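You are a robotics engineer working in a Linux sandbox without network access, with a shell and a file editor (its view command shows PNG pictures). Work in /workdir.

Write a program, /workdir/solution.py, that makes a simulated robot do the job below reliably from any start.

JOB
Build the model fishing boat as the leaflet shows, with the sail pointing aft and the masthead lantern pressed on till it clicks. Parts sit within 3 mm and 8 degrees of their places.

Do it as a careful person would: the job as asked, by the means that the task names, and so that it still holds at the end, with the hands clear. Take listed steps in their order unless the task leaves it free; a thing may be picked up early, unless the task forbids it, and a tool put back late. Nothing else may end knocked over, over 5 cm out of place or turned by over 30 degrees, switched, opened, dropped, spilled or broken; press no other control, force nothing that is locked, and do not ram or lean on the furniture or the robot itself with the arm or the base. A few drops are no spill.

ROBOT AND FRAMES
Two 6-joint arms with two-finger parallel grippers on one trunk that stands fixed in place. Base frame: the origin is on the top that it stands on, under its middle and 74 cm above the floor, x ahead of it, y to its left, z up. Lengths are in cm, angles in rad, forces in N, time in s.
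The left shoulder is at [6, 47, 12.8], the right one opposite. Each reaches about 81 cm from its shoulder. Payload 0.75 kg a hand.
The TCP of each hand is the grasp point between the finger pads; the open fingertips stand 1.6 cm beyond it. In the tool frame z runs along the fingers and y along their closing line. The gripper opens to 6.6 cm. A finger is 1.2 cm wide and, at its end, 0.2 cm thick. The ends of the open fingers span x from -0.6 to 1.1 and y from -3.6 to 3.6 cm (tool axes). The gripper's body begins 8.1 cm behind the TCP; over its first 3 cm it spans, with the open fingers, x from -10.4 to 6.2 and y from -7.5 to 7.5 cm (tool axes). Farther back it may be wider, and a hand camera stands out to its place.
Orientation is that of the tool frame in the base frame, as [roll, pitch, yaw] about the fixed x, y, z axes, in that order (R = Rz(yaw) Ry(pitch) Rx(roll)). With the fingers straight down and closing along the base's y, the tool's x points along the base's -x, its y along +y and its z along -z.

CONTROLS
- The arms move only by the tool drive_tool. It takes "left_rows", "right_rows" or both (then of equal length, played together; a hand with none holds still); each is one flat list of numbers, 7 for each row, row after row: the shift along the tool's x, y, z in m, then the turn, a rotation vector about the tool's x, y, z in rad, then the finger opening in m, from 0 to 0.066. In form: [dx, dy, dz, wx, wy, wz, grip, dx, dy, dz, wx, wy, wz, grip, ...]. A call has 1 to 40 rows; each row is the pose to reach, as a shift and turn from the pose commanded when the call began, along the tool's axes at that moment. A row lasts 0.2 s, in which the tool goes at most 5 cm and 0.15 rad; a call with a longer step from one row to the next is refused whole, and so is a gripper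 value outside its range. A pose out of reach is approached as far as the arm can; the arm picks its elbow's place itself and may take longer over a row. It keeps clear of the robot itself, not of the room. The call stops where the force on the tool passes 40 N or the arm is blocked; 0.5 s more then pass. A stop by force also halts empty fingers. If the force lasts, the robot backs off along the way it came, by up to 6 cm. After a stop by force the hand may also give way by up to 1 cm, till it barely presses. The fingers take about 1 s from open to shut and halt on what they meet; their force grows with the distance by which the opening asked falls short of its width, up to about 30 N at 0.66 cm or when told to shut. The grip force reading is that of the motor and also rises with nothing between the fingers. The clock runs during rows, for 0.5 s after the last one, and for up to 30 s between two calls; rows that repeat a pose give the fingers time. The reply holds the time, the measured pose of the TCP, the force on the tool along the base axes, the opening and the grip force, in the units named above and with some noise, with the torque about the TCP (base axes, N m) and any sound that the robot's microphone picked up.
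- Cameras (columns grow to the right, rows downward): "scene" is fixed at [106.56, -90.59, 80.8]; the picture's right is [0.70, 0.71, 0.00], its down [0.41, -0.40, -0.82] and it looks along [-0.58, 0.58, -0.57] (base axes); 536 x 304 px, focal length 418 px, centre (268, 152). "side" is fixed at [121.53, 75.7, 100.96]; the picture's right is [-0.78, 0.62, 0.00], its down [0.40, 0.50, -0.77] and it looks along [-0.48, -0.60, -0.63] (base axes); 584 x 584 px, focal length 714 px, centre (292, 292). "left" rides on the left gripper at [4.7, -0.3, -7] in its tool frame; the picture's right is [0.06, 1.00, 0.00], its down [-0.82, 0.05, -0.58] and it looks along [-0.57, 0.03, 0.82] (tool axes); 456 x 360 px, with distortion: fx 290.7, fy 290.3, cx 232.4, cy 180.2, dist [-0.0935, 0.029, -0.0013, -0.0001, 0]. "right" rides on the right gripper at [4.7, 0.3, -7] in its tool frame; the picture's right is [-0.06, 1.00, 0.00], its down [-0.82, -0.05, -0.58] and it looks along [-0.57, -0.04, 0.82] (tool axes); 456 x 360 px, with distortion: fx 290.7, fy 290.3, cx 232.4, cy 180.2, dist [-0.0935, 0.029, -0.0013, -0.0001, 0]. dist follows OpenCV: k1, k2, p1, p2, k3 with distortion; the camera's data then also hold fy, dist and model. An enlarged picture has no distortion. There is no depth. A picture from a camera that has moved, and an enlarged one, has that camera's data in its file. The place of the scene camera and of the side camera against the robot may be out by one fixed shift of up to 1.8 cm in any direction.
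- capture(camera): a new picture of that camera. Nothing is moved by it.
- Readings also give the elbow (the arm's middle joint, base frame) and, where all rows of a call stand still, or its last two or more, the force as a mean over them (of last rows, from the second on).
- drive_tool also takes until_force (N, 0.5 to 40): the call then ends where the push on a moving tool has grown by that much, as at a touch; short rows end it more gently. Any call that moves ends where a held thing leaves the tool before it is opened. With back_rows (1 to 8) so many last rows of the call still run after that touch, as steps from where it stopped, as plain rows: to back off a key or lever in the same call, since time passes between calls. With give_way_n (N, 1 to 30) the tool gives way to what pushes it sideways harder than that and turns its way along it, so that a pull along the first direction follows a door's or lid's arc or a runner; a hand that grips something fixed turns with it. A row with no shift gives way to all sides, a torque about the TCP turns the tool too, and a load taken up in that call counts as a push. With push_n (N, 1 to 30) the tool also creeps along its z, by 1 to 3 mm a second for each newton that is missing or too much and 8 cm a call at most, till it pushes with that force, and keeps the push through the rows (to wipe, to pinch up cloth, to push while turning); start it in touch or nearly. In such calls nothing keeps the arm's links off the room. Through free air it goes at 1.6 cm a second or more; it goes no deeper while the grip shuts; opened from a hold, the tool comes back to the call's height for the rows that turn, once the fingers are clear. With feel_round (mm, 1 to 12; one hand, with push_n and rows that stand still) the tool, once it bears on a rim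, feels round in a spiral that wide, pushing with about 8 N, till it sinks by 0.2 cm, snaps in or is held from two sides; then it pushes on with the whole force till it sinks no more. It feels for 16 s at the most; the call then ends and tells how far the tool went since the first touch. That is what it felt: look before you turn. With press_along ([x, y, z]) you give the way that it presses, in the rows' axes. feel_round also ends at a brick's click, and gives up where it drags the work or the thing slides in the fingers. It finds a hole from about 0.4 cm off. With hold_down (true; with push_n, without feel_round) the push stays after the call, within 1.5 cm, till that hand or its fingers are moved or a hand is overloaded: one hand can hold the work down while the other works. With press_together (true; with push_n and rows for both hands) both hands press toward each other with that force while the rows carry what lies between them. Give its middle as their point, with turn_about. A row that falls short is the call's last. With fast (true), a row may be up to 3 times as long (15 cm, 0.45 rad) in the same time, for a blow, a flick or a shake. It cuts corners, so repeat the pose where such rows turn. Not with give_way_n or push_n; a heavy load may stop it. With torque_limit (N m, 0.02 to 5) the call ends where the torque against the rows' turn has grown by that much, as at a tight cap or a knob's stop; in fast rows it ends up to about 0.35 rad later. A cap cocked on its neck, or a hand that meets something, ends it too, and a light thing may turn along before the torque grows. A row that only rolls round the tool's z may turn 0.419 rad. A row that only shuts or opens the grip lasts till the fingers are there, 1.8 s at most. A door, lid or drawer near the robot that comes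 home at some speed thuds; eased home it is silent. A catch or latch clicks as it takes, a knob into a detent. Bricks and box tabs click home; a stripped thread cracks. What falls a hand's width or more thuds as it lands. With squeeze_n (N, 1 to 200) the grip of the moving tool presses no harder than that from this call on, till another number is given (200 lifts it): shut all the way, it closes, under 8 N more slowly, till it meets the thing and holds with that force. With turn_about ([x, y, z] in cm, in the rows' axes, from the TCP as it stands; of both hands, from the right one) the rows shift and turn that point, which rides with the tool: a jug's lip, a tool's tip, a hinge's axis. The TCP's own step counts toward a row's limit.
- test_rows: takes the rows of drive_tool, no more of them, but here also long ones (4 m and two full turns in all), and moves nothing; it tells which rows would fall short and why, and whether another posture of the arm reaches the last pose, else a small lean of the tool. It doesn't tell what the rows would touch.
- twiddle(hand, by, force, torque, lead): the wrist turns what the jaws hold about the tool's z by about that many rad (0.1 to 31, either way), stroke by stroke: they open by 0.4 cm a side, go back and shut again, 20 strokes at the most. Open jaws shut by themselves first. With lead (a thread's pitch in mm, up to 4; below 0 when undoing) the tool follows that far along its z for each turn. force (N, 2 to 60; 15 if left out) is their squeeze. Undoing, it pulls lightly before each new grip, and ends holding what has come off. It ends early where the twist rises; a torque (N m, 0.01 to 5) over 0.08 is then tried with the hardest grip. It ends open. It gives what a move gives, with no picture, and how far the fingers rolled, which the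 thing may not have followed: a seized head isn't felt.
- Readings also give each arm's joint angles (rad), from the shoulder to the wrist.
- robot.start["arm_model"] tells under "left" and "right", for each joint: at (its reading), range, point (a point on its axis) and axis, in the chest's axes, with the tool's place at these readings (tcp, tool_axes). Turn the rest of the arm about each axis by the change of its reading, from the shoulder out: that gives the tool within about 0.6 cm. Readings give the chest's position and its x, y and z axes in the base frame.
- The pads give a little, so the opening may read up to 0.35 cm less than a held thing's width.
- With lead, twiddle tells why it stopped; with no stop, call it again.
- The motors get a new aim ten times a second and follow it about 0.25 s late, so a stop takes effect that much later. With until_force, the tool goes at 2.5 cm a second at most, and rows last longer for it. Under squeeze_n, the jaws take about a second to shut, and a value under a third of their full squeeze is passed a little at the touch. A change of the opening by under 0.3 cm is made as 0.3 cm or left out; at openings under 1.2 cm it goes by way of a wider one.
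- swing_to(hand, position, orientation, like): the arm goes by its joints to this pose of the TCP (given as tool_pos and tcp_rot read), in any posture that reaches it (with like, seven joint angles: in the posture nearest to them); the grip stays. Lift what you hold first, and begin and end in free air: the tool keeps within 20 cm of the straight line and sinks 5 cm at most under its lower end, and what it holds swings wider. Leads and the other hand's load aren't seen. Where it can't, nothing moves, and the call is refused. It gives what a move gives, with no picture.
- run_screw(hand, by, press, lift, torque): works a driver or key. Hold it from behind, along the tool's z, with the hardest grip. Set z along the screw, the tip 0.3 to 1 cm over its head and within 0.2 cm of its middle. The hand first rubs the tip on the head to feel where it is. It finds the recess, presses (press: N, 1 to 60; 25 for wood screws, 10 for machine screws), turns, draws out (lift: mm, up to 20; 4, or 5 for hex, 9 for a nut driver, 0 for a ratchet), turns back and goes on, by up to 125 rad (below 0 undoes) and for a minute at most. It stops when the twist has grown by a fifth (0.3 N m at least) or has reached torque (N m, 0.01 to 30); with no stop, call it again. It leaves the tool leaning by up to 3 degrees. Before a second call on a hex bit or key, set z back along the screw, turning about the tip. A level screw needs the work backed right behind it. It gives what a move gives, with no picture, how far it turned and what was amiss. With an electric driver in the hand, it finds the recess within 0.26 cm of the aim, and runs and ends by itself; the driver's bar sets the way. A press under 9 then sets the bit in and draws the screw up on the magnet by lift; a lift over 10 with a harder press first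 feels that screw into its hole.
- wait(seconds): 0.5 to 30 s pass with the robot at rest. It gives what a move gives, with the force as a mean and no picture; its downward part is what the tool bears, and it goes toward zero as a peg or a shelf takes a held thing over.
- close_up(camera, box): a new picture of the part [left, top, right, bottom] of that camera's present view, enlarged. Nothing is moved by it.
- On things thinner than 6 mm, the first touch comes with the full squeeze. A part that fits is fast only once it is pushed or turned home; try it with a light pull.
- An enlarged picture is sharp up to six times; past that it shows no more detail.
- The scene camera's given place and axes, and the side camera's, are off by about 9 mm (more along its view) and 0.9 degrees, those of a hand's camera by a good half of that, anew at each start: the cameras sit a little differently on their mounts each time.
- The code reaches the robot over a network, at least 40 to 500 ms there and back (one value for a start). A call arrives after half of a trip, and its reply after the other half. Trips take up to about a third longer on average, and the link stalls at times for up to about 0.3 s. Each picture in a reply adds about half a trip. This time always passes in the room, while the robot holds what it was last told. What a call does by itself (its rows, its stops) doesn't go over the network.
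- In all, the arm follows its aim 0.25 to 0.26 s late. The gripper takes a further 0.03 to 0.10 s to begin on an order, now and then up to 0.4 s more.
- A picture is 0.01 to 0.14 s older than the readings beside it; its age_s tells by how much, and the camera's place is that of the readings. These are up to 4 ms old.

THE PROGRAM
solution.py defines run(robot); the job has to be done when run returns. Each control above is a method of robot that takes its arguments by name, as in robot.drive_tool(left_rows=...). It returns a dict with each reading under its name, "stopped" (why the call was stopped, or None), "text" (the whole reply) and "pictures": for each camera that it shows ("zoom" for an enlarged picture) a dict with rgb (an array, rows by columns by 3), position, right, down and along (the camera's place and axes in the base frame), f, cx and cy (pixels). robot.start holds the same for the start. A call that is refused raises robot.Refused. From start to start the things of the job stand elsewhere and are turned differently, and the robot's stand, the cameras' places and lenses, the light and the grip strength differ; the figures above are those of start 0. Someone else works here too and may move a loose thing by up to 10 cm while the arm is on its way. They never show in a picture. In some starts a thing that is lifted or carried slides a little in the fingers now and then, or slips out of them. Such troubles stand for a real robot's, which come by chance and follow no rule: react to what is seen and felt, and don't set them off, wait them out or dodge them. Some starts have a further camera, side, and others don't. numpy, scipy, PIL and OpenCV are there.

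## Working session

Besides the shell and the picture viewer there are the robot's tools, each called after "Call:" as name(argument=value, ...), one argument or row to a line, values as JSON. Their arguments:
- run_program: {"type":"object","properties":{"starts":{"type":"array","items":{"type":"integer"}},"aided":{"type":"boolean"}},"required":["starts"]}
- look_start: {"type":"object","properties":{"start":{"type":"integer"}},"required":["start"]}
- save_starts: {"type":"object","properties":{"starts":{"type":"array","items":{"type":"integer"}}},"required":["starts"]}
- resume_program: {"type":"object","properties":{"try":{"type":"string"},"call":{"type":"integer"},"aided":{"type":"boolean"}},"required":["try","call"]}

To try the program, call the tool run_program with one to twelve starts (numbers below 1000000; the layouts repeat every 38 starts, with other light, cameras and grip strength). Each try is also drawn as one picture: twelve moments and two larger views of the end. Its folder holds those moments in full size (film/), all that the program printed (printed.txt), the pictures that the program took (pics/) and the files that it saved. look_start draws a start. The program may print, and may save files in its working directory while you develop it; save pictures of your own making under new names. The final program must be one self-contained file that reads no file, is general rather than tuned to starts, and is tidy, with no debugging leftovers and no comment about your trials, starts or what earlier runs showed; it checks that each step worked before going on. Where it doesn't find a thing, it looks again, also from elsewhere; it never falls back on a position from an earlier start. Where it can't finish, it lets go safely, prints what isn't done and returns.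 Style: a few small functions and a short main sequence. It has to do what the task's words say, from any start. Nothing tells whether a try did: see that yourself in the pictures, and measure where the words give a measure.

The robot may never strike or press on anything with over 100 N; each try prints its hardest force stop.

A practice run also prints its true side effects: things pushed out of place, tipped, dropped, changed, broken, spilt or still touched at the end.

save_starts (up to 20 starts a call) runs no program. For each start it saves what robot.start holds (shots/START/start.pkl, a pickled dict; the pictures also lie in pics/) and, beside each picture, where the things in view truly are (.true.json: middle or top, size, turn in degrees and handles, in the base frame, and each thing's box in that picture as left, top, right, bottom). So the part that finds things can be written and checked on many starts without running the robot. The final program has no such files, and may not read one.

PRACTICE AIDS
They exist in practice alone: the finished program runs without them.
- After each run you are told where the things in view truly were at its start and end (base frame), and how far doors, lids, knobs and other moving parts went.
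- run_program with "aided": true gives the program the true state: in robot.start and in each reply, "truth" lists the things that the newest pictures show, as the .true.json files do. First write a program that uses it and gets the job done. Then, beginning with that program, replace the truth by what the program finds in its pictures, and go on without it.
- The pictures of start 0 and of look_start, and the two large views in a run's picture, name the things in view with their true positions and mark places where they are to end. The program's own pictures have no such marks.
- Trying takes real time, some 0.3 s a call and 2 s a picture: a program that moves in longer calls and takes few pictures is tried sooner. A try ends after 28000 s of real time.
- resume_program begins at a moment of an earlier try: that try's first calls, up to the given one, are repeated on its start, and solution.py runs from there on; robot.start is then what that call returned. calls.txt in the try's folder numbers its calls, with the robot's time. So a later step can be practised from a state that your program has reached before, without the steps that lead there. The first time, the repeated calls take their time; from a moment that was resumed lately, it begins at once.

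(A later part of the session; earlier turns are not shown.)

View /workdir/tmp/z.png

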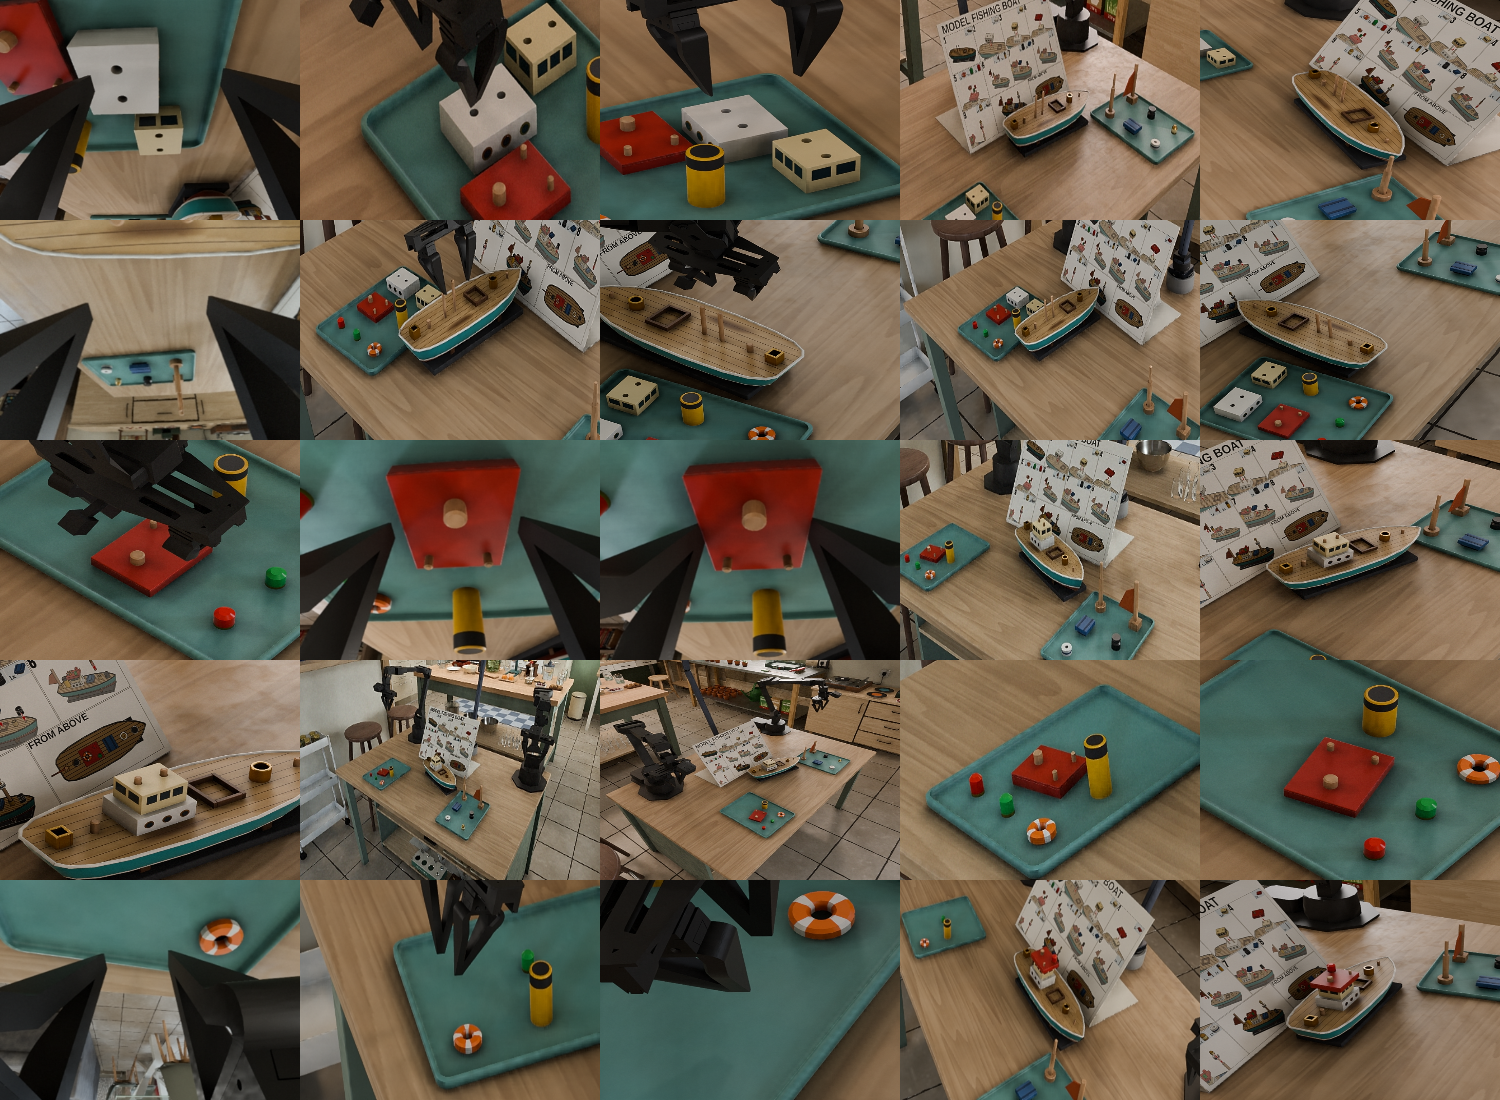

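```bash
cd /workdir && cmp solution.py old/final_053.py && cmp solution.py runs/055_start785057/solution.py && echo same; sed -n 1,30p solution.py; grep -nE "open\(|pickle|imwrite|imread|\"truth\"|/workdir|TODO|debug" solution.py; grep -n "print(" solution.py; grep -n "#" solution.py | grep -v "# -----"
```

```text
same
"""Builds the model fishing boat.

Every part is found by fitting a solid model of it to the edges in camera pictures. The same fit,
over several cameras at once, measures a held part against its seat while the arm lines it up.
Lengths are in cm; poses are 4 x 4 matrices in the base frame unless stated otherwise.
"""
import contextlib
import functools
import itertools

import cv2
import numpy as np
from scipy.ndimage import maximum_filter, minimum_filter
from scipy.optimize import least_squares
from scipy.spatial.transform import Rotation

inv, norm = np.linalg.inv, np.linalg.norm


# ---------------------------------------------------------------- poses

def pose(shift=(0, 0, 0), turn=(0, 0, 0)):
    T = np.eye(4)
    T[:3, :3] = cv2.Rodrigues(np.array(turn, float))[0]
    T[:3, 3] = shift
    return T


def at(x=0.0, y=0.0, z=0.0, yaw=0.0):
    return pose((x, y, z), (0, 0, np.radians(yaw)))
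1877:            print("Trouble:", trouble)
1919:            print("Giving up:", trouble)
1921:    print("Not done: " + ", ".join(left) if left else "The boat is built.")
686:JOINT_STIFFNESS = np.array([4300, 26500, 22700, 7800, 3700, 1040])  # N cm / rad
```

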